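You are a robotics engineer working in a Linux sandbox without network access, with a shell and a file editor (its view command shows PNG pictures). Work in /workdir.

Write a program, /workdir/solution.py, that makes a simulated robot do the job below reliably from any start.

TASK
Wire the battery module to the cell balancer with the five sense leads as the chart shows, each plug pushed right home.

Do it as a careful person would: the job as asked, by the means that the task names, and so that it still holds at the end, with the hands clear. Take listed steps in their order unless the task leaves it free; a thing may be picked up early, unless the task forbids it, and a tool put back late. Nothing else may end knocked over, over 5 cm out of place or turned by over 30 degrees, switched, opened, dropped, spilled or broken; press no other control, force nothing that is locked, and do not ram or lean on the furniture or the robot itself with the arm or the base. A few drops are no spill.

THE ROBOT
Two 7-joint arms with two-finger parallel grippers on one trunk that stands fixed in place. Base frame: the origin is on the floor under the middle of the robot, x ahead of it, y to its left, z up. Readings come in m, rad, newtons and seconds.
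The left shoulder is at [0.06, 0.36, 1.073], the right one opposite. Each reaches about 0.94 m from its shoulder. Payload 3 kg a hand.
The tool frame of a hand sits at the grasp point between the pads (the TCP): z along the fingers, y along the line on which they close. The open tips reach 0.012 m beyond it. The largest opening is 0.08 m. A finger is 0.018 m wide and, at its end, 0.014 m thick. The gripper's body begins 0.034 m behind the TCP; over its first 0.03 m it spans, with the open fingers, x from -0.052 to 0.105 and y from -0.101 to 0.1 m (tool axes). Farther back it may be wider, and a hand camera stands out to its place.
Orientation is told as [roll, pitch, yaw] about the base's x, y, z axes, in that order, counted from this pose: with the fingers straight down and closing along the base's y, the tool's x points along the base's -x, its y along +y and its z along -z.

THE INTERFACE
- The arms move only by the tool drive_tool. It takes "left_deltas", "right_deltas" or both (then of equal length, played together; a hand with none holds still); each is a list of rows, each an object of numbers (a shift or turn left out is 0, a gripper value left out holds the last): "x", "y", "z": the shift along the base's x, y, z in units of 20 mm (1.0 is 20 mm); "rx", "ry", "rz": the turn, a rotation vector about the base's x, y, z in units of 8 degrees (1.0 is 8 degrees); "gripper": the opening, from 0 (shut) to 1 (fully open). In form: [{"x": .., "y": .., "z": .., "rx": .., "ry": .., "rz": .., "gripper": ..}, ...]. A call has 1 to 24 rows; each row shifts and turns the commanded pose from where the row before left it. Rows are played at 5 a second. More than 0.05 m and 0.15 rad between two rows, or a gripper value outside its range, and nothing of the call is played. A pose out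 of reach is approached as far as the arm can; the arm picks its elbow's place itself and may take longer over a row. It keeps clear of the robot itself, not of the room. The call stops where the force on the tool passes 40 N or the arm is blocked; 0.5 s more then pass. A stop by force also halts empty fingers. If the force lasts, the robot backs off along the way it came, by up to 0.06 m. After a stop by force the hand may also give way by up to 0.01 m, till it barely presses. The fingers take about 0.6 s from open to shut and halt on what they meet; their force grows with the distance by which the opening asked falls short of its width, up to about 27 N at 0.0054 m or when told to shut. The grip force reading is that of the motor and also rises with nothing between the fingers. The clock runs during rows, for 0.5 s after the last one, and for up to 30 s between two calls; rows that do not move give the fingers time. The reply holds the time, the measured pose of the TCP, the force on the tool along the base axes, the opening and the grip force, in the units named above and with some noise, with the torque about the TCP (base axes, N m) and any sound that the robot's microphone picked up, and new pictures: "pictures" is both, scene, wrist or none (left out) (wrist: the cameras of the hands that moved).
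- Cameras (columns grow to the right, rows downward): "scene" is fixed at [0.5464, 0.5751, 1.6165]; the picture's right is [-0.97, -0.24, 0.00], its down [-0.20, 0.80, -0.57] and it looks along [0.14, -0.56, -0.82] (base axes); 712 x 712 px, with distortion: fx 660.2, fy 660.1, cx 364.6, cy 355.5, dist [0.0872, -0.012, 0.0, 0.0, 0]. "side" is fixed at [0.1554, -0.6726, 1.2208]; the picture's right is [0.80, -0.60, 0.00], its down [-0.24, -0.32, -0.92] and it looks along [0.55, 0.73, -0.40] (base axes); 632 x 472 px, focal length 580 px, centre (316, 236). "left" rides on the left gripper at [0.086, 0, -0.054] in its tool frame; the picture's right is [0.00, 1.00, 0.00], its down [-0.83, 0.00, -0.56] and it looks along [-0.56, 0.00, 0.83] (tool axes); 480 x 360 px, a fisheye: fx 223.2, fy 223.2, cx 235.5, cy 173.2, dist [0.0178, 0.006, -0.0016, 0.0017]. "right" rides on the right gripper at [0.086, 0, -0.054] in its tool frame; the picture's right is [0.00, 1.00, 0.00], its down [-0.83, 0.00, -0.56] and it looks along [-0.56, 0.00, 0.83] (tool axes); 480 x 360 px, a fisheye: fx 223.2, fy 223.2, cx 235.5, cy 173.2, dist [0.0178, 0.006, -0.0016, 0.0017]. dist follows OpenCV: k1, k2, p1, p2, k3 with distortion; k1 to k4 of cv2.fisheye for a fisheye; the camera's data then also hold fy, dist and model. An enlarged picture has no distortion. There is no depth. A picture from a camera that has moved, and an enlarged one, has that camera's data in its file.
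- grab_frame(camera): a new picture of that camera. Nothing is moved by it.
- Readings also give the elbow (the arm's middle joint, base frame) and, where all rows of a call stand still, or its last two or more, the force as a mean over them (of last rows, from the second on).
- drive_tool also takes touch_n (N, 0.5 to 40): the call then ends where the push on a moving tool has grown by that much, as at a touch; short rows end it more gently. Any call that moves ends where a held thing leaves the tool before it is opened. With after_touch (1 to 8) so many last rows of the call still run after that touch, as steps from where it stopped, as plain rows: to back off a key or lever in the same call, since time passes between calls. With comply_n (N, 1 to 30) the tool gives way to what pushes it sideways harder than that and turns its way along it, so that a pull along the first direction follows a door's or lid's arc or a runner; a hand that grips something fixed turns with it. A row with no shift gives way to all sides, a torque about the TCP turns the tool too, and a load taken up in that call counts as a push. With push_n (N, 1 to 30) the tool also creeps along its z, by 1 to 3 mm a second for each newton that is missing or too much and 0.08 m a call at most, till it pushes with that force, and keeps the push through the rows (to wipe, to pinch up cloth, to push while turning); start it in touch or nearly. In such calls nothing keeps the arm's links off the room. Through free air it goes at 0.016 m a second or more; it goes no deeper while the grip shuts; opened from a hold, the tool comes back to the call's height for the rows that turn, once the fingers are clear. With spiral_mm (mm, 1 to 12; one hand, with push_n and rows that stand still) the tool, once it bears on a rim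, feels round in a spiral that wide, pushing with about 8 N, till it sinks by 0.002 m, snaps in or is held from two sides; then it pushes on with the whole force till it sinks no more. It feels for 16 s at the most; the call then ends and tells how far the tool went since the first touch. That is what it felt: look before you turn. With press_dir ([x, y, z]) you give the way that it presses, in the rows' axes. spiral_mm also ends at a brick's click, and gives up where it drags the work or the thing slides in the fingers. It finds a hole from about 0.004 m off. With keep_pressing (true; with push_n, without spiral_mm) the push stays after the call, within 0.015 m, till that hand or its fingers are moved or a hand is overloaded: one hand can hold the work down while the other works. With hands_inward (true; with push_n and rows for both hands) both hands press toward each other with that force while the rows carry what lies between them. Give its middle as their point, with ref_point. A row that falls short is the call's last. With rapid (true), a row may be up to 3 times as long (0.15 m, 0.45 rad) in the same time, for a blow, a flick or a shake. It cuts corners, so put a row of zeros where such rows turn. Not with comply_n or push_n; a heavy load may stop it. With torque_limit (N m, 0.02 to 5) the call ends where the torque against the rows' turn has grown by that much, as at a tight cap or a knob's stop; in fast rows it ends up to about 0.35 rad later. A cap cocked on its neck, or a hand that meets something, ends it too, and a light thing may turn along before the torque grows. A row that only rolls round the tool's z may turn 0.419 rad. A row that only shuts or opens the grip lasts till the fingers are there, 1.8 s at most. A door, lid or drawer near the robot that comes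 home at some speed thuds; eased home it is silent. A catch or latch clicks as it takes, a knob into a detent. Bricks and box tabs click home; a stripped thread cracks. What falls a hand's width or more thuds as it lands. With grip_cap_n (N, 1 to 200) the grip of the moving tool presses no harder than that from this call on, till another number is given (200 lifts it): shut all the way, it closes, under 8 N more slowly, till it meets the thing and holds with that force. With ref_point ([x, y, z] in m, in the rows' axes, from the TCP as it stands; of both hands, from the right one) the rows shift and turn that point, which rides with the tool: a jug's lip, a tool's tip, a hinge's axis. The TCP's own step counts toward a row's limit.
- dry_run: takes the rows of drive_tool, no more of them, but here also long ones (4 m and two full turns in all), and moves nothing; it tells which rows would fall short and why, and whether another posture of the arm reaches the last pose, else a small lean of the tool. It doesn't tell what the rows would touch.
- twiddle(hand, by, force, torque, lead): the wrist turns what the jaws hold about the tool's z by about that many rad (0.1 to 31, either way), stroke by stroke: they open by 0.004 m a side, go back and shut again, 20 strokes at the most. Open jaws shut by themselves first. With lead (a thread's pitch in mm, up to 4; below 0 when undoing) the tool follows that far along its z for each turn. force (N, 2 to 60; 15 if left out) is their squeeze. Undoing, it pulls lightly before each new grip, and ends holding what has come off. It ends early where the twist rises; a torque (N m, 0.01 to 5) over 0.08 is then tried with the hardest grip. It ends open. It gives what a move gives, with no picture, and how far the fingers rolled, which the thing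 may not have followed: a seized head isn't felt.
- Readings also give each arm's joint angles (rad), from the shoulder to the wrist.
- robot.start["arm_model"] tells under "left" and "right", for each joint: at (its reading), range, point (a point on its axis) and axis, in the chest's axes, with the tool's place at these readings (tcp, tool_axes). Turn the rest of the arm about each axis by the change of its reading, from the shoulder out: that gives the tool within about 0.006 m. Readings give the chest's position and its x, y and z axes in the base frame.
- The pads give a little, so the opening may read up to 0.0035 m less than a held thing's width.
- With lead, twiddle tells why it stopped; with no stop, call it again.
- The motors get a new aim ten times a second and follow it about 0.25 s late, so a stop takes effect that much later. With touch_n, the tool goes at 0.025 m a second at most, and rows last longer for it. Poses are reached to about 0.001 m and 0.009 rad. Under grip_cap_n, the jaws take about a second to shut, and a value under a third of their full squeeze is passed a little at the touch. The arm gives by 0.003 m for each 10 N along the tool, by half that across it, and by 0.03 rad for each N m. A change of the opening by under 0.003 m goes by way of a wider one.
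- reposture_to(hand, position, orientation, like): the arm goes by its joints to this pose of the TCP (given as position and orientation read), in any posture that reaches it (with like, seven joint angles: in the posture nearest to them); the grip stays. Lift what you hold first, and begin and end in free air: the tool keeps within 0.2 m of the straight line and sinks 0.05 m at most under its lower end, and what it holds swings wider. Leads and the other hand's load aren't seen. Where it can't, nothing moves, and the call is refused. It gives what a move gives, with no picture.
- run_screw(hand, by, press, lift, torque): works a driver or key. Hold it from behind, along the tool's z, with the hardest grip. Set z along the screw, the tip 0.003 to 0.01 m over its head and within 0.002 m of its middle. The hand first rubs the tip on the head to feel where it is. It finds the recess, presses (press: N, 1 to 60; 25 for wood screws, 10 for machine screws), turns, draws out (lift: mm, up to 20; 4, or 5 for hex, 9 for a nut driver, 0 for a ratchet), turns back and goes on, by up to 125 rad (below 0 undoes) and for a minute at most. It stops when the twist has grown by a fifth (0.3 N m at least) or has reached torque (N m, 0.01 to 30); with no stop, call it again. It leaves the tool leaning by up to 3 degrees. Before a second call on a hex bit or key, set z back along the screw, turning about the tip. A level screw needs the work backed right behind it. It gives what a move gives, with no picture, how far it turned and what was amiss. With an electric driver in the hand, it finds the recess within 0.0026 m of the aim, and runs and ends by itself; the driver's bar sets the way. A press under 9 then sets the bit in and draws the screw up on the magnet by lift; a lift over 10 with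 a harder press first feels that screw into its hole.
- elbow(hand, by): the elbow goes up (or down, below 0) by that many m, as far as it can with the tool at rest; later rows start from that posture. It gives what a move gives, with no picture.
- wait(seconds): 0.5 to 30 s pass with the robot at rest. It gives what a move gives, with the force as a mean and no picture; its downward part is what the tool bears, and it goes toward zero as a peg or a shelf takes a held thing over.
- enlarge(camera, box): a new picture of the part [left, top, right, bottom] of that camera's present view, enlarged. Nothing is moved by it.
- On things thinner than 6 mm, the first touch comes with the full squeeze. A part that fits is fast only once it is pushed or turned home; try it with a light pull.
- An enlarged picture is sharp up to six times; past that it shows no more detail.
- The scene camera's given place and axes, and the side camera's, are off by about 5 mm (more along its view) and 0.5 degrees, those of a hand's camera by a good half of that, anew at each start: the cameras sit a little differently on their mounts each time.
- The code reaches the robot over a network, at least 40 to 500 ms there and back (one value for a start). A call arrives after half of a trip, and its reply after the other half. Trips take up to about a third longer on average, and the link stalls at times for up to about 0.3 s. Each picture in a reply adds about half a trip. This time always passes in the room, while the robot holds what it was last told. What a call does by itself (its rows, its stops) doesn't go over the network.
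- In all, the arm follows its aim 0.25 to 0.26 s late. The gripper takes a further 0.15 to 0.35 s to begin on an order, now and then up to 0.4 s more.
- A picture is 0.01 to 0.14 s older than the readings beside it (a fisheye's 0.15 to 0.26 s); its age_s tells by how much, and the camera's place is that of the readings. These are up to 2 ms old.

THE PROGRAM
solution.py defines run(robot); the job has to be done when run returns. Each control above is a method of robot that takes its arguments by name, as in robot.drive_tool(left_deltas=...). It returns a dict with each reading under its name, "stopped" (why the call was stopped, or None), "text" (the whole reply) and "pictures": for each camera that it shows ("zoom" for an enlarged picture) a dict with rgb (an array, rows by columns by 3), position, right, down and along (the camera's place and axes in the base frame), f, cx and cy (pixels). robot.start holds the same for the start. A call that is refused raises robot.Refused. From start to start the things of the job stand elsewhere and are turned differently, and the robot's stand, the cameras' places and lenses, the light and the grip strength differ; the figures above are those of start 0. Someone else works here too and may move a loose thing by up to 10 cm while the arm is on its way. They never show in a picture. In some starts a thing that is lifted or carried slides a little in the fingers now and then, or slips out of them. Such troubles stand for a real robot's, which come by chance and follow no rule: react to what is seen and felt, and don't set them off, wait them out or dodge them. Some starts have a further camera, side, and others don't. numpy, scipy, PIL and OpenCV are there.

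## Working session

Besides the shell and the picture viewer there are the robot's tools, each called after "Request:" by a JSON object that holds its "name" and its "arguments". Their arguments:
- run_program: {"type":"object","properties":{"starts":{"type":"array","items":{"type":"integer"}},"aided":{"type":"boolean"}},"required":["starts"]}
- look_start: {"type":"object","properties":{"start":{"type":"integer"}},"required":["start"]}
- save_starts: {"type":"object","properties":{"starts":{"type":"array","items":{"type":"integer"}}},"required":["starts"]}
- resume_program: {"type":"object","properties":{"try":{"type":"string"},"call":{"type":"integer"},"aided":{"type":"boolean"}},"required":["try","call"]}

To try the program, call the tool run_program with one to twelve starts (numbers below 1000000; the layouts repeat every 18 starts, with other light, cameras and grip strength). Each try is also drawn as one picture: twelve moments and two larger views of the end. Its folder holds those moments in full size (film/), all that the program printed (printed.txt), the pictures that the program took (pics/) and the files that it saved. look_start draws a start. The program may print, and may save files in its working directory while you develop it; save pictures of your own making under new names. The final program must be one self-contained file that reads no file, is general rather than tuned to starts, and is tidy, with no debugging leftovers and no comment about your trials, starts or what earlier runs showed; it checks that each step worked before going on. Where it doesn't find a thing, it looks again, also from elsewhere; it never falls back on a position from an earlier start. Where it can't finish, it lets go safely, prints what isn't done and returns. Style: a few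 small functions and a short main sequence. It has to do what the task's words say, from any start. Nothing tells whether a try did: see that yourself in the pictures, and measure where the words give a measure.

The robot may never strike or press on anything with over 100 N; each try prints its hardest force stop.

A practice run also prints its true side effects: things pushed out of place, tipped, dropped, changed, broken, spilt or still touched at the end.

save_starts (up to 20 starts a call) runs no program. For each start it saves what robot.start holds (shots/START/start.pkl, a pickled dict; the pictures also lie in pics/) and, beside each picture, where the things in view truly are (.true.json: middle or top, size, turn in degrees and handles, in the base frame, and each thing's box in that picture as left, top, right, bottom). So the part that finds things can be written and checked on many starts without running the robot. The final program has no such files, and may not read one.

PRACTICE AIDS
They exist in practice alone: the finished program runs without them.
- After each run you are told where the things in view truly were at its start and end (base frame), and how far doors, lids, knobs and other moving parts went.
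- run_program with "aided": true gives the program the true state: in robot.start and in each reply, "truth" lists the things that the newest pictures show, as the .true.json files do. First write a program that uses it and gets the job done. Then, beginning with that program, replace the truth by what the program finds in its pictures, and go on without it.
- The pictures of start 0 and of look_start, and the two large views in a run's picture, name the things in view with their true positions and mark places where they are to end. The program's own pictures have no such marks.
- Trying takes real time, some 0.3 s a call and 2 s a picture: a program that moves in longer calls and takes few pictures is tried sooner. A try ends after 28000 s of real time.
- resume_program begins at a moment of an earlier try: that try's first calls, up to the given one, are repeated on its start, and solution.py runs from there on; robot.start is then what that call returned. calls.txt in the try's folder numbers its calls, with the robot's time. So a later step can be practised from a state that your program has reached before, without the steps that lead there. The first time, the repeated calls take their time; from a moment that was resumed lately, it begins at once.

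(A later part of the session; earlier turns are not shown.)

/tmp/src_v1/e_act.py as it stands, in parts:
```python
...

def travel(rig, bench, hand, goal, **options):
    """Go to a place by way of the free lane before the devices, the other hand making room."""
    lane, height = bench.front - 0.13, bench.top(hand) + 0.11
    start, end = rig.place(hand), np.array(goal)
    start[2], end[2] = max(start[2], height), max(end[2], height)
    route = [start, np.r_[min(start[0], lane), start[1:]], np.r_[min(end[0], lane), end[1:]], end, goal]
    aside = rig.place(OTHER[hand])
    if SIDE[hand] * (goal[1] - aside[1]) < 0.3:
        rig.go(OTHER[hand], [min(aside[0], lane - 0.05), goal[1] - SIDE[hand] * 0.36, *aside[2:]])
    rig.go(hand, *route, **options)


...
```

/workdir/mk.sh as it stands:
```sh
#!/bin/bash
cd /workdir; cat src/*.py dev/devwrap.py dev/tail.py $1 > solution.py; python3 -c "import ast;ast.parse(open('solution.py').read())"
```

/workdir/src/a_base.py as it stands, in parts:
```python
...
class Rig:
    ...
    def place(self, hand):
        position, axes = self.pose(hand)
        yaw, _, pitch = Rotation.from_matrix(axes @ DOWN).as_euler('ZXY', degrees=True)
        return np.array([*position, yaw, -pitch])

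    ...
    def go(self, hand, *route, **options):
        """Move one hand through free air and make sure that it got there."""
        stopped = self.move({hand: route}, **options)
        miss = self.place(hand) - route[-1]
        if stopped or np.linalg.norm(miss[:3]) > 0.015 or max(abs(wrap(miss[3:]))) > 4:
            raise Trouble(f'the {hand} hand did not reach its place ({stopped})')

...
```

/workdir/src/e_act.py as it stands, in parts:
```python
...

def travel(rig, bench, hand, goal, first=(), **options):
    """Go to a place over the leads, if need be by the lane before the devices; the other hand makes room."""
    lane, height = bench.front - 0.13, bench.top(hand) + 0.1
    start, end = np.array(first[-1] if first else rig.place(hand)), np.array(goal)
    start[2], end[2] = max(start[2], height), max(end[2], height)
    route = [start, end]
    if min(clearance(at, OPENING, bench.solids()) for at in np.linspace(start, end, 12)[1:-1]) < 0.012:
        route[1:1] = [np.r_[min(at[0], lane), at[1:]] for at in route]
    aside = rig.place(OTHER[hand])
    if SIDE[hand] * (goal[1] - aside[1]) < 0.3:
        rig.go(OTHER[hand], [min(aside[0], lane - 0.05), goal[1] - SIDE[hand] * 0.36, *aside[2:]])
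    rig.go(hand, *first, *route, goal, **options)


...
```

```bash
cd /workdir && python3 - <<'E'
def sub(p,old,new):
    s=open(p).read(); assert s.count(old)==1,(p,old); open(p,'w').write(s.replace(old,new))
sub('src/e_act.py',"goal, first=(), **options):","goal, **options):")
sub('src/e_act.py',"np.array(first[-1] if first else rig.place(hand)), np.array(goal)","rig.place(hand), np.array(goal)")
sub('src/e_act.py',"rig.go(hand, *first, *route, goal, **options)","rig.go(hand, *route, goal, **options)")
E
./mk.sh; cat > dev/sum.sh <<'E'
#!/bin/bash
# sum.sh prefix : troubles, pops and gaps of a batch
cd /workdir
for r in runs/$1*; do echo "== ${r##*start}" $(grep '^# gaps' $r/log.txt | tr -d "'\n" | sed 's/# gaps//g; s/[bm][0-9]: //g; s/-0\.0/0/g; s/0\././g; s/,//g')
awk '/^# STEP/{s=$3$4" "$5" "$6" "$7$8$9} /^[0-9]/{n=$1} /^# TROUBLE/{print "  ",n,s,substr($0,11,45)} /heard: (pop|thud)/{print "  ",n,s,"POP/THUD"} /^# depth.*False/{print "  ",n,s,"miss"}' $r/log.txt | tr -d "'()"; done
E
chmod +x dev/sum.sh
```

```text
(no output)
```

Request:
{"name": "run_program", "arguments": {"starts": [300,301,302,303,304,305,306,307,308,309,310,311]}}

```text
start 300: the program ran to its end; ended at 606 s after 309 calls; force stops 0; side effects: none; picture: runs/022_start300/film.png
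truly, at the start (base frame, m): black sense lead middle [0.642, 0.247, 0.742]; black plug middle [0.645, 0.519, 0.747], turned 179.0 degrees; black plug middle [0.638, -0.025, 0.747], turned 179.0 degrees; white sense lead middle [0.578, 0.148, 0.742]; white plug middle [0.583, 0.419, 0.747], turned 179.0 degrees; white plug middle [0.57, -0.123, 0.747], turned 180.0 degrees; yellow sense lead middle [0.714, 0.227, 0.742]; yellow plug middle [0.686, 0.498, 0.747], turned -174.0 degrees; yellow plug middle [0.741, -0.043, 0.747], turned -174.0 degrees; blue sense lead middle [0.58, 0.05, 0.743]; blue plug middle [0.563, 0.318, 0.747], turned 172.0 degrees; blue plug middle [0.582, -0.216, 0.747], turned 165.0 degrees; red sense lead middle [0.685, 0.128, 0.743]; red plug middle [0.607, 0.387, 0.747], turned -151.0 degrees; red plug middle [0.736, -0.139, 0.747], turned -170.0 degrees
truly, at the end (base frame, m): black sense lead middle [0.646, 0.238, 0.758]; black plug middle [0.76, 0.405, 0.79], turned 90.0 degrees; black plug middle [0.76, 0.105, 0.79], turned -90.0 degrees; white sense lead middle [0.638, 0.211, 0.763]; white plug middle [0.76, 0.365, 0.79], turned -131.0 degrees; white plug middle [0.76, 0.065, 0.79], turned -90.0 degrees; yellow sense lead middle [0.649, 0.205, 0.76]; yellow plug middle [0.76, 0.325, 0.79], turned 90.0 degrees; yellow plug middle [0.76, 0.025, 0.79], turned -88.0 degrees; blue sense lead middle [0.641, 0.134, 0.763]; blue plug middle [0.76, 0.285, 0.79], turned 99.0 degrees; blue plug middle [0.76, -0.015, 0.79], turned -90.0 degrees; red sense lead middle [0.64, 0.102, 0.76]; red plug middle [0.76, 0.245, 0.79], turned 90.0 degrees; red plug middle [0.76, -0.055, 0.79], turned -90.0 degrees
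All five leads are plugged in.
{'shift': 4, 'haul': 1, 'plug_in': 11, 'trouble': 2}

start 301: the program ran to its end; ended at 648 s after 311 calls; force stops 0; side effects: none; picture: runs/022_start301/film.png
truly, at the start (base frame, m): black sense lead middle [0.674, 0.227, 0.742]; black plug middle [0.689, 0.499, 0.747], turned 177.0 degrees; black plug middle [0.659, -0.045, 0.747], turned 177.0 degrees; white sense lead middle [0.605, 0.235, 0.742]; white plug middle [0.606, 0.507, 0.747], turned 180.0 degrees; white plug middle [0.603, -0.037, 0.747], turned 180.0 degrees; yellow sense lead middle [0.76, 0.225, 0.742]; yellow plug middle [0.771, 0.497, 0.747], turned 178.0 degrees; yellow plug middle [0.75, -0.046, 0.747], turned 177.0 degrees; blue sense lead middle [0.746, 0.01, 0.743]; blue plug middle [0.734, 0.281, 0.747], turned -169.0 degrees; blue plug middle [0.757, -0.262, 0.747], turned -177.0 degrees; red sense lead middle [0.736, 0.145, 0.742]; red plug middle [0.754, 0.416, 0.747], turned 178.0 degrees; red plug middle [0.713, -0.126, 0.747], turned 176.0 degrees; wiring chart middle [1.006, -0.128, 0.902], turned -108.0 degrees
truly, at the end (base frame, m): black sense lead middle [0.645, 0.201, 0.755]; black plug middle [0.76, 0.355, 0.79], turned 90.0 degrees; black plug middle [0.76, 0.055, 0.79], turned -90.0 degrees; white sense lead middle [0.644, 0.148, 0.757]; white plug middle [0.76, 0.315, 0.79], turned 90.0 degrees; white plug middle [0.76, 0.015, 0.79], turned -90.0 degrees; yellow sense lead middle [0.653, 0.156, 0.758]; yellow plug middle [0.76, 0.275, 0.79], turned 90.0 degrees; yellow plug middle [0.76, -0.025, 0.79], turned -83.0 degrees; blue sense lead middle [0.657, 0.053, 0.758]; blue plug middle [0.76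, 0.235, 0.79], turned 90.0 degrees; blue plug middle [0.76, -0.065, 0.79], turned -90.0 degrees; red sense lead middle [0.656, 0.08, 0.758]; red plug middle [0.76, 0.195, 0.79], turned 90.0 degrees; red plug middle [0.76, -0.105, 0.79], turned -90.0 degrees
All five leads are plugged in.
{'shift': 3, 'haul': 2, 'plug_in': 11, 'trouble': 1}

start 302: the program ran to its end; ended at 511 s after 257 calls; force stops 0; side effects: none; picture: runs/022_start302/film.png
truly, at the start (base frame, m): black sense lead middle [0.699, 0.123, 0.743]; black plug middle [0.762, 0.387, 0.747], turned 168.0 degrees; black plug middle [0.652, -0.144, 0.747], turned 173.0 degrees; white sense lead middle [0.574, 0.109, 0.742]; white plug middle [0.579, 0.381, 0.747], turned 179.0 degrees; white plug middle [0.568, -0.163, 0.747], turned 179.0 degrees; yellow sense lead middle [0.721, 0.13, 0.742]; yellow plug middle [0.701, 0.401, 0.747], turned -175.0 degrees; yellow plug middle [0.745, -0.141, 0.747], turned -175.0 degrees; blue sense lead middle [0.609, 0.039, 0.742]; blue plug middle [0.618, 0.311, 0.747], turned 178.0 degrees; blue plug middle [0.599, -0.233, 0.747], turned 178.0 degrees; red sense lead middle [0.692, 0.004, 0.743]; red plug middle [0.687, 0.274, 0.747], turned -178.0 degrees; red plug middle [0.702, -0.266, 0.747], turned -179.0 degrees
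truly, at the end (base frame, m): black sense lead middle [0.649, 0.146, 0.757]; black plug middle [0.76, 0.305, 0.79], turned 90.0 degrees; black plug middle [0.76, 0.005, 0.79], turned -90.0 degrees; white sense lead middle [0.637, 0.114, 0.762]; white plug middle [0.76, 0.265, 0.79], turned 90.0 degrees; white plug middle [0.76, -0.035, 0.79], turned -90.0 degrees; yellow sense lead middle [0.659, 0.107, 0.758]; yellow plug middle [0.76, 0.225, 0.79], turned 90.0 degrees; yellow plug middle [0.76, -0.075, 0.79], turned -89.0 degrees; blue sense lead middle [0.637, 0.036, 0.76]; blue plug middle [0.76, 0.185, 0.79], turned 90.0 degrees; blue plug middle [0.76, -0.115, 0.79], turned -90.0 degrees; red sense lead middle [0.654, -0.003, 0.757]; red plug middle [0.76, 0.145, 0.79], turned 90.0 degrees; red plug middle [0.76, -0.155, 0.79], turned -90.0 degrees
All five leads are plugged in.
{'shift': 2, 'haul': 1, 'plug_in': 10}

start 303: the program ran to its end; ended at 603 s after 286 calls; force stops 0; side effects: none; picture: runs/022_start303/film.png
truly, at the start (base frame, m): black sense lead middle [0.76, 0.233, 0.742]; black plug middle [0.782, 0.504, 0.747], turned 174.0 degrees; black plug middle [0.741, -0.038, 0.747], turned 176.0 degrees; white sense lead middle [0.575, 0.092, 0.742]; white plug middle [0.564, 0.364, 0.747], turned -178.0 degrees; white plug middle [0.587, -0.179, 0.747], turned -178.0 degrees; yellow sense lead middle [0.723, 0.114, 0.742]; yellow plug middle [0.727, 0.386, 0.747], turned 179.0 degrees; yellow plug middle [0.719, -0.158, 0.747], turned 179.0 degrees; blue sense lead middle [0.639, 0.175, 0.742]; blue plug middle [0.605, 0.444, 0.747], turned -173.0 degrees; blue plug middle [0.672, -0.095, 0.747], turned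 -173.0 degrees; red sense lead middle [0.7, 0.04, 0.742]; red plug middle [0.699, 0.312, 0.747], turned -180.0 degrees; red plug middle [0.702, -0.232, 0.747], turned -180.0 degrees; wiring chart middle [1.008, -0.158, 0.902], turned -89.0 degrees
truly, at the end (base frame, m): black sense lead middle [0.652, 0.226, 0.76]; black plug middle [0.76, 0.355, 0.79], turned 43.0 degrees; black plug middle [0.76, 0.055, 0.79], turned 90.0 degrees; white sense lead middle [0.638, 0.159, 0.76]; white plug middle [0.76, 0.315, 0.79], turned 90.0 degrees; white plug middle [0.76, 0.015, 0.79], turned -90.0 degrees; yellow sense lead middle [0.65, 0.113, 0.761]; yellow plug middle [0.76, 0.275, 0.79], turned 90.0 degrees; yellow plug middle [0.76, -0.025, 0.79], turned -90.0 degrees; blue sense lead middle [0.666, 0.128, 0.76]; blue plug middle [0.76, 0.235, 0.79], turned 90.0 degrees; blue plug middle [0.76, -0.065, 0.79], turned -90.0 degrees; red sense lead middle [0.646, 0.03, 0.759]; red plug middle [0.76, 0.195, 0.79], turned 90.0 degrees; red plug middle [0.76, -0.105, 0.79], turned -90.0 degrees
All five leads are plugged in.
{'shift': 4, 'haul': 1, 'plug_in': 10}

start 304: the program ran to its end; ended at 533 s after 266 calls; force stops 0; side effects: none; picture: runs/022_start304/film.png
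truly, at the start (base frame, m): black sense lead middle [0.651, -0.017, 0.742]; black plug middle [0.648, 0.255, 0.747], turned -179.0 degrees; black plug middle [0.653, -0.289, 0.747], turned -180.0 degrees; white sense lead middle [0.575, 0.094, 0.742]; white plug middle [0.588, 0.365, 0.747], turned 177.0 degrees; white plug middle [0.562, -0.178, 0.747], turned 177.0 degrees; yellow sense lead middle [0.702, 0.094, 0.742]; yellow plug middle [0.692, 0.365, 0.747], turned -177.0 degrees; yellow plug middle [0.715, -0.177, 0.747], turned -178.0 degrees; blue sense lead middle [0.625, 0.081, 0.742]; blue plug middle [0.641, 0.352, 0.747], turned 177.0 degrees; blue plug middle [0.609, -0.191, 0.747], turned 177.0 degrees; red sense lead middle [0.681, 0.012, 0.743]; red plug middle [0.709, 0.276, 0.747], turned -179.0 degrees; red plug middle [0.692, -0.254, 0.747], turned 176.0 degrees
truly, at the end (base frame, m): black sense lead middle [0.648, 0.077, 0.759]; black plug middle [0.76, 0.255, 0.79], turned -62.0 degrees; black plug middle [0.76, -0.045, 0.79], turned -90.0 degrees; white sense lead middle [0.637, 0.061, 0.762]; white plug middle [0.76, 0.215, 0.79], turned 90.0 degrees; white plug middle [0.76, -0.085, 0.79], turned -90.0 degrees; yellow sense lead middle [0.641, 0.03, 0.761]; yellow plug middle [0.76, 0.175, 0.79], turned 90.0 degrees; yellow plug middle [0.76, -0.125, 0.79], turned -89.0 degrees; blue sense lead middle [0.646, -0.029, 0.76]; blue plug middle [0.76, 0.135, 0.79], turned 90.0 degrees; blue plug middle [0.76, -0.165, 0.79], turned -144.0 degrees; red sense lead middle [0.642, -0.033, 0.761]; red plug middle [0.76, 0.095, 0.79], turned 90.0 degrees; red plug middle [0.76, -0.205, 0.79], turned -90.0 degrees
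All five leads are plugged in.
{'shift': 4, 'plug_in': 10}

start 305: the program ran to its end; ended at 68 s after 47 calls; force stops 0; side effects: none; picture: runs/022_start305/film.png
truly, at the start (base frame, m): black sense lead middle [0.645, 0.266, 0.742]; black plug middle [0.635, 0.538, 0.747], turned -178.0 degrees; black plug middle [0.655, -0.006, 0.747], turned -178.0 degrees; white sense lead middle [0.576, 0.313, 0.742]; white plug middle [0.586, 0.585, 0.747], turned 178.0 degrees; white plug middle [0.566, 0.041, 0.747], turned 178.0 degrees; yellow sense lead middle [0.714, 0.271, 0.742]; yellow plug middle [0.706, 0.543, 0.747], turned -174.0 degrees; yellow plug middle [0.722, 0.0, 0.747], turned -178.0 degrees; blue sense lead middle [0.676, 0.116, 0.742]; blue plug middle [0.669, 0.388, 0.747], turned -179.0 degrees; blue plug middle [0.683, -0.155, 0.747], turned -179.0 degrees; red sense lead middle [0.73, 0.14, 0.744]; red plug middle [0.648, 0.396, 0.748], turned -155.0 degrees; red plug middle [0.771, -0.128, 0.747], turned -172.0 degrees
truly, at the end (base frame, m): black sense lead middle [0.645, 0.266, 0.742]; black plug middle [0.635, 0.538, 0.747], turned -178.0 degrees; black plug middle [0.655, -0.006, 0.747], turned -178.0 degrees; white sense lead middle [0.576, 0.313, 0.742]; white plug middle [0.586, 0.585, 0.747], turned 178.0 degrees; white plug middle [0.566, 0.041, 0.747], turned 178.0 degrees; yellow sense lead middle [0.714, 0.271, 0.742]; yellow plug middle [0.706, 0.543, 0.747], turned -174.0 degrees; yellow plug middle [0.722, 0.0, 0.747], turned -178.0 degrees; blue sense lead middle [0.676, 0.116, 0.742]; blue plug middle [0.669, 0.388, 0.747], turned -179.0 degrees; blue plug middle [0.683, -0.155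, 0.747], turned -179.0 degrees; red sense lead middle [0.73, 0.14, 0.744]; red plug middle [0.648, 0.396, 0.748], turned -155.0 degrees; red plug middle [0.771, -0.128, 0.747], turned -172.0 degrees
Stopped: the sockets were not found
Not plugged right home: B0, B1, B2, B3, B4, IN 0, IN 1, IN 2, IN 3, IN 4
{'trouble': 1}

start 306: the program ran to its end; ended at 507 s after 270 calls; force stops 0; side effects: none; picture: runs/022_start306/film.png
truly, at the start (base frame, m): black sense lead middle [0.662, 0.113, 0.743]; black plug middle [0.657, 0.384, 0.747], turned -178.0 degrees; black plug middle [0.722, -0.145, 0.752], turned -148.0 degrees; white sense lead middle [0.569, -0.017, 0.742]; white plug middle [0.562, 0.255, 0.747], turned -179.0 degrees; white plug middle [0.575, -0.289, 0.747], turned -179.0 degrees; yellow sense lead middle [0.726, 0.069, 0.742]; yellow plug middle [0.731, 0.341, 0.747], turned 179.0 degrees; yellow plug middle [0.72, -0.203, 0.747], turned 179.0 degrees; blue sense lead middle [0.663, -0.123, 0.742]; blue plug middle [0.625, 0.146, 0.747], turned -172.0 degrees; blue plug middle [0.701, -0.392, 0.747], turned -172.0 degrees; red sense lead middle [0.674, -0.02, 0.743]; red plug middle [0.693, 0.249, 0.747], turned 175.0 degrees; red plug middle [0.646, -0.288, 0.747], turned 175.0 degrees
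truly, at the end (base frame, m): black sense lead middle [0.659, 0.087, 0.756]; black plug middle [0.76, 0.255, 0.79], turned 90.0 degrees; black plug middle [0.76, -0.045, 0.79], turned -90.0 degrees; white sense lead middle [0.637, 0.059, 0.76]; white plug middle [0.76, 0.215, 0.79], turned 90.0 degrees; white plug middle [0.76, -0.085, 0.79], turned -90.0 degrees; yellow sense lead middle [0.64, 0.037, 0.76]; yellow plug middle [0.76, 0.175, 0.79], turned 90.0 degrees; yellow plug middle [0.76, -0.125, 0.79], turned -90.0 degrees; blue sense lead middle [0.651, -0.043, 0.76]; blue plug middle [0.76, 0.135, 0.79], turned 111.0 degrees; blue plug middle [0.76, -0.165, 0.79], turned -90.0 degrees; red sense lead middle [0.651, -0.029, 0.758]; red plug middle [0.76, 0.095, 0.79], turned 90.0 degrees; red plug middle [0.76, -0.205, 0.79], turned -90.0 degrees
All five leads are plugged in.
{'shift': 4, 'plug_in': 10}

start 307: the program ran to its end; ended at 726 s after 369 calls; force stops 0; side effects: none; picture: runs/022_start307/film.png
truly, at the start (base frame, m): black sense lead middle [0.713, 0.302, 0.742]; black plug middle [0.771, 0.567, 0.747], turned 168.0 degrees; black plug middle [0.655, 0.036, 0.747], turned 168.0 degrees; white sense lead middle [0.592, 0.32, 0.742]; white plug middle [0.593, 0.588, 0.747], turned -180.0 degrees; white plug middle [0.592, 0.061, 0.747], turned 155.0 degrees; yellow sense lead middle [0.757, 0.173, 0.742]; yellow plug middle [0.716, 0.441, 0.747], turned -164.0 degrees; yellow plug middle [0.776, -0.099, 0.747], turned -176.0 degrees; blue sense lead middle [0.568, 0.229, 0.743]; blue plug middle [0.613, 0.493, 0.747], turned 175.0 degrees; blue plug middle [0.566, -0.035, 0.747], turned 180.0 degrees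; red sense lead middle [0.703, 0.057, 0.743]; red plug middle [0.708, 0.329, 0.747], turned -179.0 degrees; red plug middle [0.677, -0.213, 0.747], turned 173.0 degrees
truly, at the end (base frame, m): black sense lead middle [0.65, 0.284, 0.763]; black plug middle [0.76, 0.455, 0.79], turned 90.0 degrees; black plug middle [0.76, 0.155, 0.79], turned -90.0 degrees; white sense lead middle [0.638, 0.264, 0.759]; white plug middle [0.76, 0.415, 0.79], turned 90.0 degrees; white plug middle [0.76, 0.115, 0.79], turned -90.0 degrees; yellow sense lead middle [0.643, 0.215, 0.758]; yellow plug middle [0.76, 0.375, 0.79], turned 90.0 degrees; yellow plug middle [0.76, 0.075, 0.79], turned -90.0 degrees; blue sense lead middle [0.637, 0.186, 0.761]; blue plug middle [0.76, 0.335, 0.79], turned 90.0 degrees; blue plug middle [0.76, 0.035, 0.79], turned -90.0 degrees; red sense lead middle [0.65, 0.158, 0.757]; red plug middle [0.76, 0.295, 0.79], turned -90.0 degrees; red plug middle [0.76, -0.005, 0.79], turned -90.0 degrees
All five leads are plugged in.
{'shift': 7, 'plug_in': 10}

start 308: the program ran to its end; ended at 579 s after 277 calls; force stops 0; side effects: none; picture: runs/022_start308/film.png
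truly, at the start (base frame, m): black sense lead middle [0.643, 0.287, 0.742]; black plug middle [0.626, 0.555, 0.747], turned 175.0 degrees; black plug middle [0.666, 0.017, 0.747], turned -176.0 degrees; white sense lead middle [0.65, 0.328, 0.743]; white plug middle [0.681, 0.597, 0.747], turned 170.0 degrees; white plug middle [0.593, 0.064, 0.749], turned 162.0 degrees; yellow sense lead middle [0.741, 0.315, 0.742]; yellow plug middle [0.77, 0.585, 0.747], turned 174.0 degrees; yellow plug middle [0.712, 0.045, 0.747], turned 174.0 degrees; blue sense lead middle [0.592, 0.229, 0.742]; blue plug middle [0.597, 0.5, 0.747], turned -179.0 degrees; blue plug middle [0.601, -0.041, 0.747], turned 176.0 degrees; red sense lead middle [0.697, 0.216, 0.742]; red plug middle [0.708, 0.487, 0.747], turned 178.0 degrees; red plug middle [0.686, -0.056, 0.747], turned 178.0 degrees
truly, at the end (base frame, m): black sense lead middle [0.649, 0.279, 0.758]; black plug middle [0.76, 0.455, 0.79], turned 90.0 degrees; black plug middle [0.76, 0.155, 0.79], turned -90.0 degrees; white sense lead middle [0.646, 0.287, 0.76]; white plug middle [0.76, 0.415, 0.79], turned 90.0 degrees; white plug middle [0.76, 0.115, 0.79], turned -90.0 degrees; yellow sense lead middle [0.644, 0.234, 0.762]; yellow plug middle [0.76, 0.375, 0.79], turned 90.0 degrees; yellow plug middle [0.76, 0.075, 0.79], turned -86.0 degrees; blue sense lead middle [0.637, 0.186, 0.761]; blue plug middle [0.76, 0.335, 0.79], turned 90.0 degrees; blue plug middle [0.76, 0.035, 0.79], turned -90.0 degrees; red sense lead middle [0.653, 0.175, 0.757]; red plug middle [0.76, 0.295, 0.79], turned 90.0 degrees; red plug middle [0.76, -0.005, 0.79], turned -90.0 degrees
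All five leads are plugged in.
{'shift': 3, 'plug_in': 10, 'press': 1}

start 309: the program ran to its end; ended at 578 s after 308 calls; force stops 0; side effects: none; picture: runs/022_start309/film.png
truly, at the start (base frame, m): black sense lead middle [0.662, 0.159, 0.743]; black plug middle [0.684, 0.427, 0.747], turned 174.0 degrees; black plug middle [0.638, -0.109, 0.747], turned 176.0 degrees; white sense lead middle [0.615, 0.253, 0.742]; white plug middle [0.637, 0.524, 0.747], turned 175.0 degrees; white plug middle [0.592, -0.018, 0.747], turned 175.0 degrees; yellow sense lead middle [0.754, 0.091, 0.742]; yellow plug middle [0.74, 0.363, 0.747], turned -177.0 degrees; yellow plug middle [0.769, -0.18, 0.747], turned -177.0 degrees; blue sense lead middle [0.628, 0.084, 0.743]; blue plug middle [0.639, 0.355, 0.747], turned 178.0 degrees; blue plug middle [0.618, -0.186, 0.747], turned 172.0 degrees; red sense lead middle [0.633, -0.008, 0.742]; red plug middle [0.69, 0.257, 0.747], turned 170.0 degrees; red plug middle [0.576, -0.274, 0.747], turned 168.0 degrees; wiring chart middle [0.994, -0.177, 0.902], turned -115.0 degrees
truly, at the end (base frame, m): black sense lead middle [0.638, 0.205, 0.761]; black plug middle [0.759, 0.354, 0.79], turned 91.0 degrees; black plug middle [0.76, 0.055, 0.79], turned -90.0 degrees; white sense lead middle [0.638, 0.172, 0.76]; white plug middle [0.76, 0.315, 0.79], turned 90.0 degrees; white plug middle [0.76, 0.015, 0.79], turned -90.0 degrees; yellow sense lead middle [0.66, 0.15, 0.766]; yellow plug middle [0.76, 0.275, 0.79], turned -115.0 degrees; yellow plug middle [0.76, -0.025, 0.79], turned -87.0 degrees; blue sense lead middle [0.663, 0.075, 0.756]; blue plug middle [0.76, 0.235,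 0.79], turned 90.0 degrees; blue plug middle [0.76, -0.065, 0.79], turned -91.0 degrees; red sense lead middle [0.659, 0.031, 0.772]; red plug middle [0.76, 0.195, 0.79], turned 90.0 degrees; red plug middle [0.76, -0.105, 0.79], turned -90.0 degrees
All five leads are plugged in.
{'shift': 2, 'haul': 2, 'plug_in': 11, 'trouble': 1}

start 310: the program ran to its end; ended at 664 s after 352 calls; force stops 0; side effects: none; picture: runs/022_start310/film.png
truly, at the start (base frame, m): black sense lead middle [0.76, 0.265, 0.742]; black plug middle [0.772, 0.537, 0.747], turned 177.0 degrees; black plug middle [0.747, -0.006, 0.747], turned 177.0 degrees; white sense lead middle [0.628, 0.211, 0.742]; white plug middle [0.622, 0.483, 0.747], turned -179.0 degrees; white plug middle [0.635, -0.061, 0.747], turned -179.0 degrees; yellow sense lead middle [0.723, 0.188, 0.742]; yellow plug middle [0.726, 0.458, 0.747], turned -179.0 degrees; yellow plug middle [0.722, -0.082, 0.747], turned 176.0 degrees; blue sense lead middle [0.704, 0.001, 0.744]; blue plug middle [0.746, 0.266, 0.747], turned -178.0 degrees; blue plug middle [0.655, -0.265, 0.747], turned 171.0 degrees; red sense lead middle [0.696, 0.032, 0.742]; red plug middle [0.699, 0.3, 0.747], turned -178.0 degrees; red plug middle [0.701, -0.236, 0.747], turned 179.0 degrees
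truly, at the end (base frame, m): black sense lead middle [0.646, 0.207, 0.756]; black plug middle [0.76, 0.355, 0.79], turned 90.0 degrees; black plug middle [0.76, 0.055, 0.79], turned -90.0 degrees; white sense lead middle [0.647, 0.187, 0.761]; white plug middle [0.76, 0.315, 0.79], turned 90.0 degrees; white plug middle [0.76, 0.015, 0.79], turned -90.0 degrees; yellow sense lead middle [0.664, 0.157, 0.757]; yellow plug middle [0.76, 0.275, 0.79], turned 90.0 degrees; yellow plug middle [0.76, -0.025, 0.79], turned -90.0 degrees; blue sense lead middle [0.689, 0.063, 0.793]; blue plug middle [0.76, 0.235, 0.79], turned 90.0 degrees; blue plug middle [0.76, -0.065, 0.79], turned -90.0 degrees; red sense lead middle [0.644, 0.061, 0.757]; red plug middle [0.76, 0.195, 0.79], turned 90.0 degrees; red plug middle [0.76, -0.105, 0.79], turned -90.0 degrees
All five leads are plugged in.
{'shift': 5, 'haul': 1, 'plug_in': 11, 'trouble': 2}

start 311: the program ran to its end; ended at 677 s after 331 calls; force stops 0; side effects: none; picture: runs/022_start311/film.png
truly, at the start (base frame, m): black sense lead middle [0.748, 0.225, 0.742]; black plug middle [0.753, 0.496, 0.747], turned 179.0 degrees; black plug middle [0.744, -0.047, 0.747], turned 179.0 degrees; white sense lead middle [0.652, 0.192, 0.742]; white plug middle [0.663, 0.464, 0.747], turned 177.0 degrees; white plug middle [0.657, -0.079, 0.747], turned -176.0 degrees; yellow sense lead middle [0.732, 0.143, 0.743]; yellow plug middle [0.74, 0.414, 0.747], turned 179.0 degrees; yellow plug middle [0.725, -0.129, 0.747], turned -174.0 degrees; blue sense lead middle [0.63, -0.004, 0.742]; blue plug middle [0.612, 0.267, 0.747], turned -176.0 degrees; blue plug middle [0.649, -0.275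, 0.747], turned -176.0 degrees; red sense lead middle [0.729, -0.049, 0.742]; red plug middle [0.68, 0.218, 0.747], turned -169.0 degrees; red plug middle [0.78, -0.315, 0.747], turned -169.0 degrees
truly, at the end (base frame, m): black sense lead middle [0.648, 0.178, 0.756]; black plug middle [0.76, 0.305, 0.79], turned 90.0 degrees; black plug middle [0.76, 0.005, 0.79], turned -90.0 degrees; white sense lead middle [0.641, 0.125, 0.757]; white plug middle [0.76, 0.265, 0.79], turned 90.0 degrees; white plug middle [0.76, -0.035, 0.79], turned -90.0 degrees; yellow sense lead middle [0.656, 0.109, 0.763]; yellow plug middle [0.76, 0.225, 0.79], turned 90.0 degrees; yellow plug middle [0.76, -0.075, 0.79], turned 96.0 degrees; blue sense lead middle [0.644, 0.024, 0.757]; blue plug middle [0.76, 0.185, 0.79], turned 90.0 degrees; blue plug middle [0.76, -0.115, 0.79], turned -90.0 degrees; red sense lead middle [0.654, -0.028, 0.763]; red plug middle [0.76, 0.145, 0.79], turned 90.0 degrees; red plug middle [0.76, -0.155, 0.79], turned -75.0 degrees
All five leads are plugged in.
{'shift': 4, 'haul': 1, 'plug_in': 10}
```

```bash
cd /workdir; ls; ls runs | tail -20; cat dev/sum.sh; cat dev/lg.sh; ls runs/022_start305; cat runs/022_start305/printed.txt; cut -c1-200 runs/022_start305/log.txt | head -80
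```

```text
dev
mk.sh
pics
runs
shots
solution.py
src
src_v2
src_v3
src_v4
start0
view
021_start213
021_start214
021_start215
021_start216
021_start217
021_start221
021_start239
021_start257
022_start300
022_start301
022_start302
022_start303
022_start304
022_start305
022_start306
022_start307
022_start308
022_start309
022_start310
022_start311
#!/bin/bash
# sum.sh prefix : troubles, pops and gaps of a batch
cd /workdir
for r in runs/$1*; do echo "== ${r##*start}" $(grep '^# gaps' $r/log.txt | tr -d "'\n" | sed 's/# gaps//g; s/[bm][0-9]: //g; s/-0\.0/0/g; s/0\././g; s/,//g')
awk '/^# STEP/{s=$3$4" "$5" "$6" "$7$8$9} /^[0-9]/{n=$1} /^# TROUBLE/{print "  ",n,s,substr($0,11,45)} /heard: (pop|thud)/{print "  ",n,s,"POP/THUD"} /^# depth.*False/{print "  ",n,s,"miss"}' $r/log.txt | tr -d "'()"; done
#!/bin/bash
# lg.sh run : the notes of a run, shortened
grep '^#' /workdir/runs/$1/log.txt | sed 's/^# //; s/np.float64//g; s/array//g; s/  */ /g' | grep -v '^guess\|Panel' | cut -c1-${2:-200}
calls.txt
film
film.png
log.txt
p002.pkl
p003.pkl
p005.pkl
p006.pkl
p008.pkl
p009.pkl
p011.pkl
p012.pkl
p015.pkl
p017.pkl
p019.pkl
p021.pkl
p022.pkl
p024.pkl
p025.pkl
p027.pkl
p028.pkl
p030.pkl
p031.pkl
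p034.pkl
p036.pkl
p038.pkl
p040.pkl
p041.pkl
pics
printed.txt
solution.py
Stopped: the sockets were not found
Not plugged right home: B0, B1, B2, B3, B4, IN 0, IN 1, IN 2, IN 3, IN 4
{'trouble': 1}
1 2.5 drive l 9 [0.5891, 0.3218, 0.9307] [-0.1, -22.0, 0.0] F [-0.2, -0.5, -0.5] w 0.022 q [0.0, 0.1, 0.1, 2.5, -0.2, 0.1, 0.2]
1 2.5 drive r 9 [0.5898, -0.0792, 0.929] [-0.1, -22.0, 0.0] F [0.1, 0.6, 0.3] w 0.0216 q [0.6, 0.3, -0.1, 2.2, -0.5, 0.3, 0.9]
2 grab_frame left None
3 grab_frame right None
4 6.0 drive l 8 [0.67, 0.451, 0.8854] [-0.1, -18.3, -35.1] F [-0.4, -0.5, 0.0] w 0.022 q [-0.5, 0.4, 0.3, 2.1, 0.2, 0.4, -1.0]
4 6.0 drive r 8 [0.6714, 0.0061, 0.8842] [0.0, -18.1, 35.1] F [0.5, 0.3, -0.3] w 0.0216 q [0.3, 0.6, 0.3, 1.8, -0.3, 0.4, 0.1]
5 enlarge left [161, 160, 326, 249]
6 enlarge right [152, 168, 305, 244]
7 9.5 drive l 10 [0.6715, 0.3463, 0.8856] [-0.2, -18.0, 24.9] F [-0.2, -0.2, -0.3] w 0.022 q [0.4, 0.4, -0.4, 2.2, -0.1, 0.3, 0.6]
7 9.5 drive r 10 [0.672, 0.1122, 0.8842] [-0.1, -18.0, -24.9] F [0.2, 0.0, -0.6] w 0.0216 q [0.8, 0.9, -0.1, 1.3, -0.2, 0.9, 1.3]
8 enlarge left [129, 161, 306, 234]
9 enlarge right [159, 158, 346, 240]
10 12.1 drive l 6 [0.679, 0.4113, 0.9811] [-0.3, 3.1, 0.0] F [-0.1, -0.1, -0.2] w 0.022 q [0.1, 0.3, -0.2, 1.8, 0.1, 1.0, -0.1]
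10 12.1 drive r 6 [0.6816, 0.0458, 0.9793] [0.3, 3.0, -0.1] F [-0.1, 0.0, -0.1] w 0.0216 q [0.5, 0.7, 0.1, 1.2, -0.0, 1.2, 0.6]
11 enlarge left [139, 169, 289, 209]
12 enlarge right [183, 169, 332, 209]
# left module Panel(centre=array([0.7728, 0.3763, 0.7907]), yaw=np.float64(0.12680426821182805)) [-3.4089  0.9713  0.9915 -0.1882 -5.9262 -3.5759] 1
# right balancer Panel(centre=array([0.7726, 0.0738, 0.79  ]), yaw=np.float64(0.08738116339537431)) [ 0.0514  0.9813  5.181  -0.3758 -3.8498 -4.6994] 1
13 17.3 drive r 10 [0.5919, -0.2262, 0.9292] [0.3, -10.2, 0.0] F [1.2, 0.2, -0.5] w 0.0216 q [0.3, 0.1, -0.0, 2.3, -0.1, 0.5, 0.3]
14 20.5 drive l 12 [0.6717, 0.1439, 0.885] [-0.2, -18.0, -35.1] F [-0.1, 0.8, -0.4] w 0.022 q [0.2, 0.5, 0.1, 2.1, 0.1, 0.3, -0.4]
15 enlarge left [161, 160, 327, 250]
16 23.8 drive l 10 [0.6718, 0.0393, 0.8863] [-0.2, -18.0, 24.9] F [-0.6, 0.2, 0.2] w 0.022 q [0.9, 0.6, -0.4, 1.8, -0.0, 0.6, 1.0]
17 enlarge left [130, 161, 306, 234]
18 26.1 drive l 6 [0.681, 0.1043, 0.9809] [-0.1, 3.2, -0.2] F [-0.1, -0.2, 0.5] w 0.022 q [0.6, 0.5, -0.3, 1.6, 0.2, 1.1, 0.3]
19 enlarge left [140, 169, 289, 209]
# left balancer Panel(centre=array([0.7729, 0.0762, 0.7904]), yaw=np.float64(0.1215690148186464)) [-3.3597  1.1045  1.1102  0.4341 -5.4946 -3.7646] 0
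20 31.0 drive l 14 [0.5503, 0.4512, 0.9301] [0.2, -21.9, -0.1] F [0.0, -0.7, 0.6] w 0.022 q [0.3, 0.0, -0.5, 2.6, 0.4, 0.1, -0.5]
20 31.0 drive r 14 [0.5501, 0.0497, 0.9314] [0.0, -22.0, 0.1] F [0.0, 0.9, 0.2] w 0.0216 q [0.7, 0.3, 0.0, 2.1, -0.5, 0.5, 1.2]
21 grab_frame left None
22 grab_frame right None
23 34.5 drive l 7 [0.6749, 0.4461, 0.8873] [0.1, -17.8, -35.1] F [0.9, 0.0, 0.4] w 0.022 q [0.2, 0.4, -0.3, 2.1, 0.7, 0.5, -1.3]
23 34.5 drive r 7 [0.6716, 0.0021, 0.8865] [0.0, -18.0, 35.0] F [0.6, -0.2, 0.4] w 0.0216 q [0.2, 0.6, 0.3, 1.8, -0.3, 0.4, 0.1]
24 enlarge left [159, 158, 324, 248]
25 enlarge right [151, 165, 305, 242]
26 38.0 drive l 10 [0.6734, 0.3414, 0.8859] [0.0, -17.9, 24.9] F [0.9, -1.1, 0.3] w 0.022 q [0.9, 0.5, -0.8, 2.2, 0.6, 0.4, 0.1]
26 38.0 drive r 10 [0.6703, 0.1076, 0.886] [-0.1, -18.0, -24.8] F [-0.1, 0.0, -0.4] w 0.0216 q [0.8, 0.8, -0.1, 1.3, -0.3, 0.9, 1.3]
27 enlarge left [128, 161, 305, 234]
28 enlarge right [160, 158, 345, 239]
29 40.8 drive l 6 [0.6828, 0.404, 0.9829] [0.0, 2.8, -0.2] F [-0.4, -0.2, 0.0] w 0.022 q [0.6, 0.5, -0.8, 1.8, 0.3, 1.1, -0.3]
29 40.8 drive r 6 [0.6815, 0.0427, 0.9806] [0.1, 2.9, 0.1] F [0.2, -0.5, 1.0] w 0.0216 q [0.5, 0.7, 0.1, 1.2, -0.1, 1.2, 0.6]
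30 enlarge left [140, 167, 289, 207]
31 enlarge right [181, 168, 330, 208]
# left module Panel(centre=array([0.7728, 0.3761, 0.7909]), yaw=np.float64(0.04230044439254664)) [-3.4331  1.4864  0.7093  1.2096 -6.0532 -2.3186] 1
# right balancer Panel(centre=array([0.7722, 0.0739, 0.7893]), yaw=np.float64(0.06906072438556145)) [-0.0123  0.5107  5.3029  0.7753 -3.6247 -4.6335] 1
32 45.7 drive r 10 [0.5921, -0.2273, 0.93] [-0.1, -10.0, 0.2] F [-1.6, 0.6, -0.7] w 0.0216 q [0.2, 0.1, 0.0, 2.3, -0.1, 0.5, 0.3]
33 48.9 drive l 12 [0.6687, 0.1454, 0.884] [-0.1, -17.9, -35.1] F [-0.2, 0.0, -1.0] w 0.022 q [0.7, 0.5, -0.4, 2.0, 0.6, 0.4, -0.8]
34 enlarge left [162, 163, 326, 251]
35 52.0 drive l 10 [0.671, 0.0394, 0.8847] [0.0, -18.3, 24.9] F [0.5, 0.2, -0.6] w 0.022 q [1.3, 0.8, -0.9, 1.8, 0.5, 0.6, 0.7]
36 enlarge left [129, 162, 305, 234]
37 54.3 drive l 6 [0.68, 0.1035, 0.9812] [0.0, 3.0, -0.2] F [0.3, -0.2, 0.3] w 0.022 q [1.0, 0.6, -0.7, 1.6, 0.5, 1.2, 0.1]
38 enlarge left [140, 169, 289, 209]
# left balancer Panel(centre=array([0.7726, 0.0758, 0.7908]), yaw=np.float64(0.03655755778405655)) [-4.0822  1.0267  0.3941  0.1665 -4.7443 -2.469 ] 0
39 57.8 drive l 7 [0.5489, 0.181, 0.9308] [-0.1, -22.0, -0.2] F [-0.6, 0.3, -0.2] w 0.022 q [1.6, 0.2, -1.2, 2.6, 0.0, 0.2, 0.4]
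39 57.8 drive r 7 [0.5503, -0.2207, 0.9303] [-0.3, -21.8, 0.1] F [-0.2, -0.1, 0.3] w 0.0216 q [0.3, 0.0, -0.0, 2.6, -0.5, 0.2, 0.7]
40 grab_frame left None
41 grab_frame right None
# TROUBLE the sockets were not found
42 60.4 drive l 1 [0.5493, 0.1811, 0.931] [-0.1, -21.9, -0.1] F [-0.2, -0.2, -0.5] w 0.0331 q [1.6, 0.2, -1.2, 2.6, 0.0, 0.2, 0.4]
43 61.6 drive l 2 [0.5469, 0.1821, 0.9812] [-0.2, -21.9, -0.1] F [-0.5, 0.5, -0.2] w 0.0331 q [2.3, 0.2, -1.9, 2.5, 0.1, 0.3, 0.3]
44 63.8 drive l 3 [0.5477, 0.182, 0.9818] [-0.2, -0.1, -0.3] F [-0.5, 0.4, -0.4] w 0.0331 q [2.2, -0.1, -1.9, 2.3, -0.1, 0.8, 0.4]
45 65.1 drive r 1 [0.5503, -0.2206, 0.9305] [-0.1, -22.3, 0.0] F [0.2, 0.2, 0.1] w 0.0327 q [0.3, 0.0, -0.0, 2.6, -0.5, 0.2, 0.7]
46 66.3 drive r 2 [0.5508, -0.2214, 0.9801] [-0.1, -22.3, 0.0] F [0.6, -0.9, 0.6] w 0.0327 q [0.3, -0.1, -0.0, 2.6, -0.3, 0.3, 0.6]
47 67.6 drive r 3 [0.5508, -0.2227, 0.9801] [0.3, -0.2, 0.2] F [0.0, -0.4, 0.3] w 0.0327 q [0.3, 0.0, -0.1, 2.3, 0.0, 0.8, 0.3]
```

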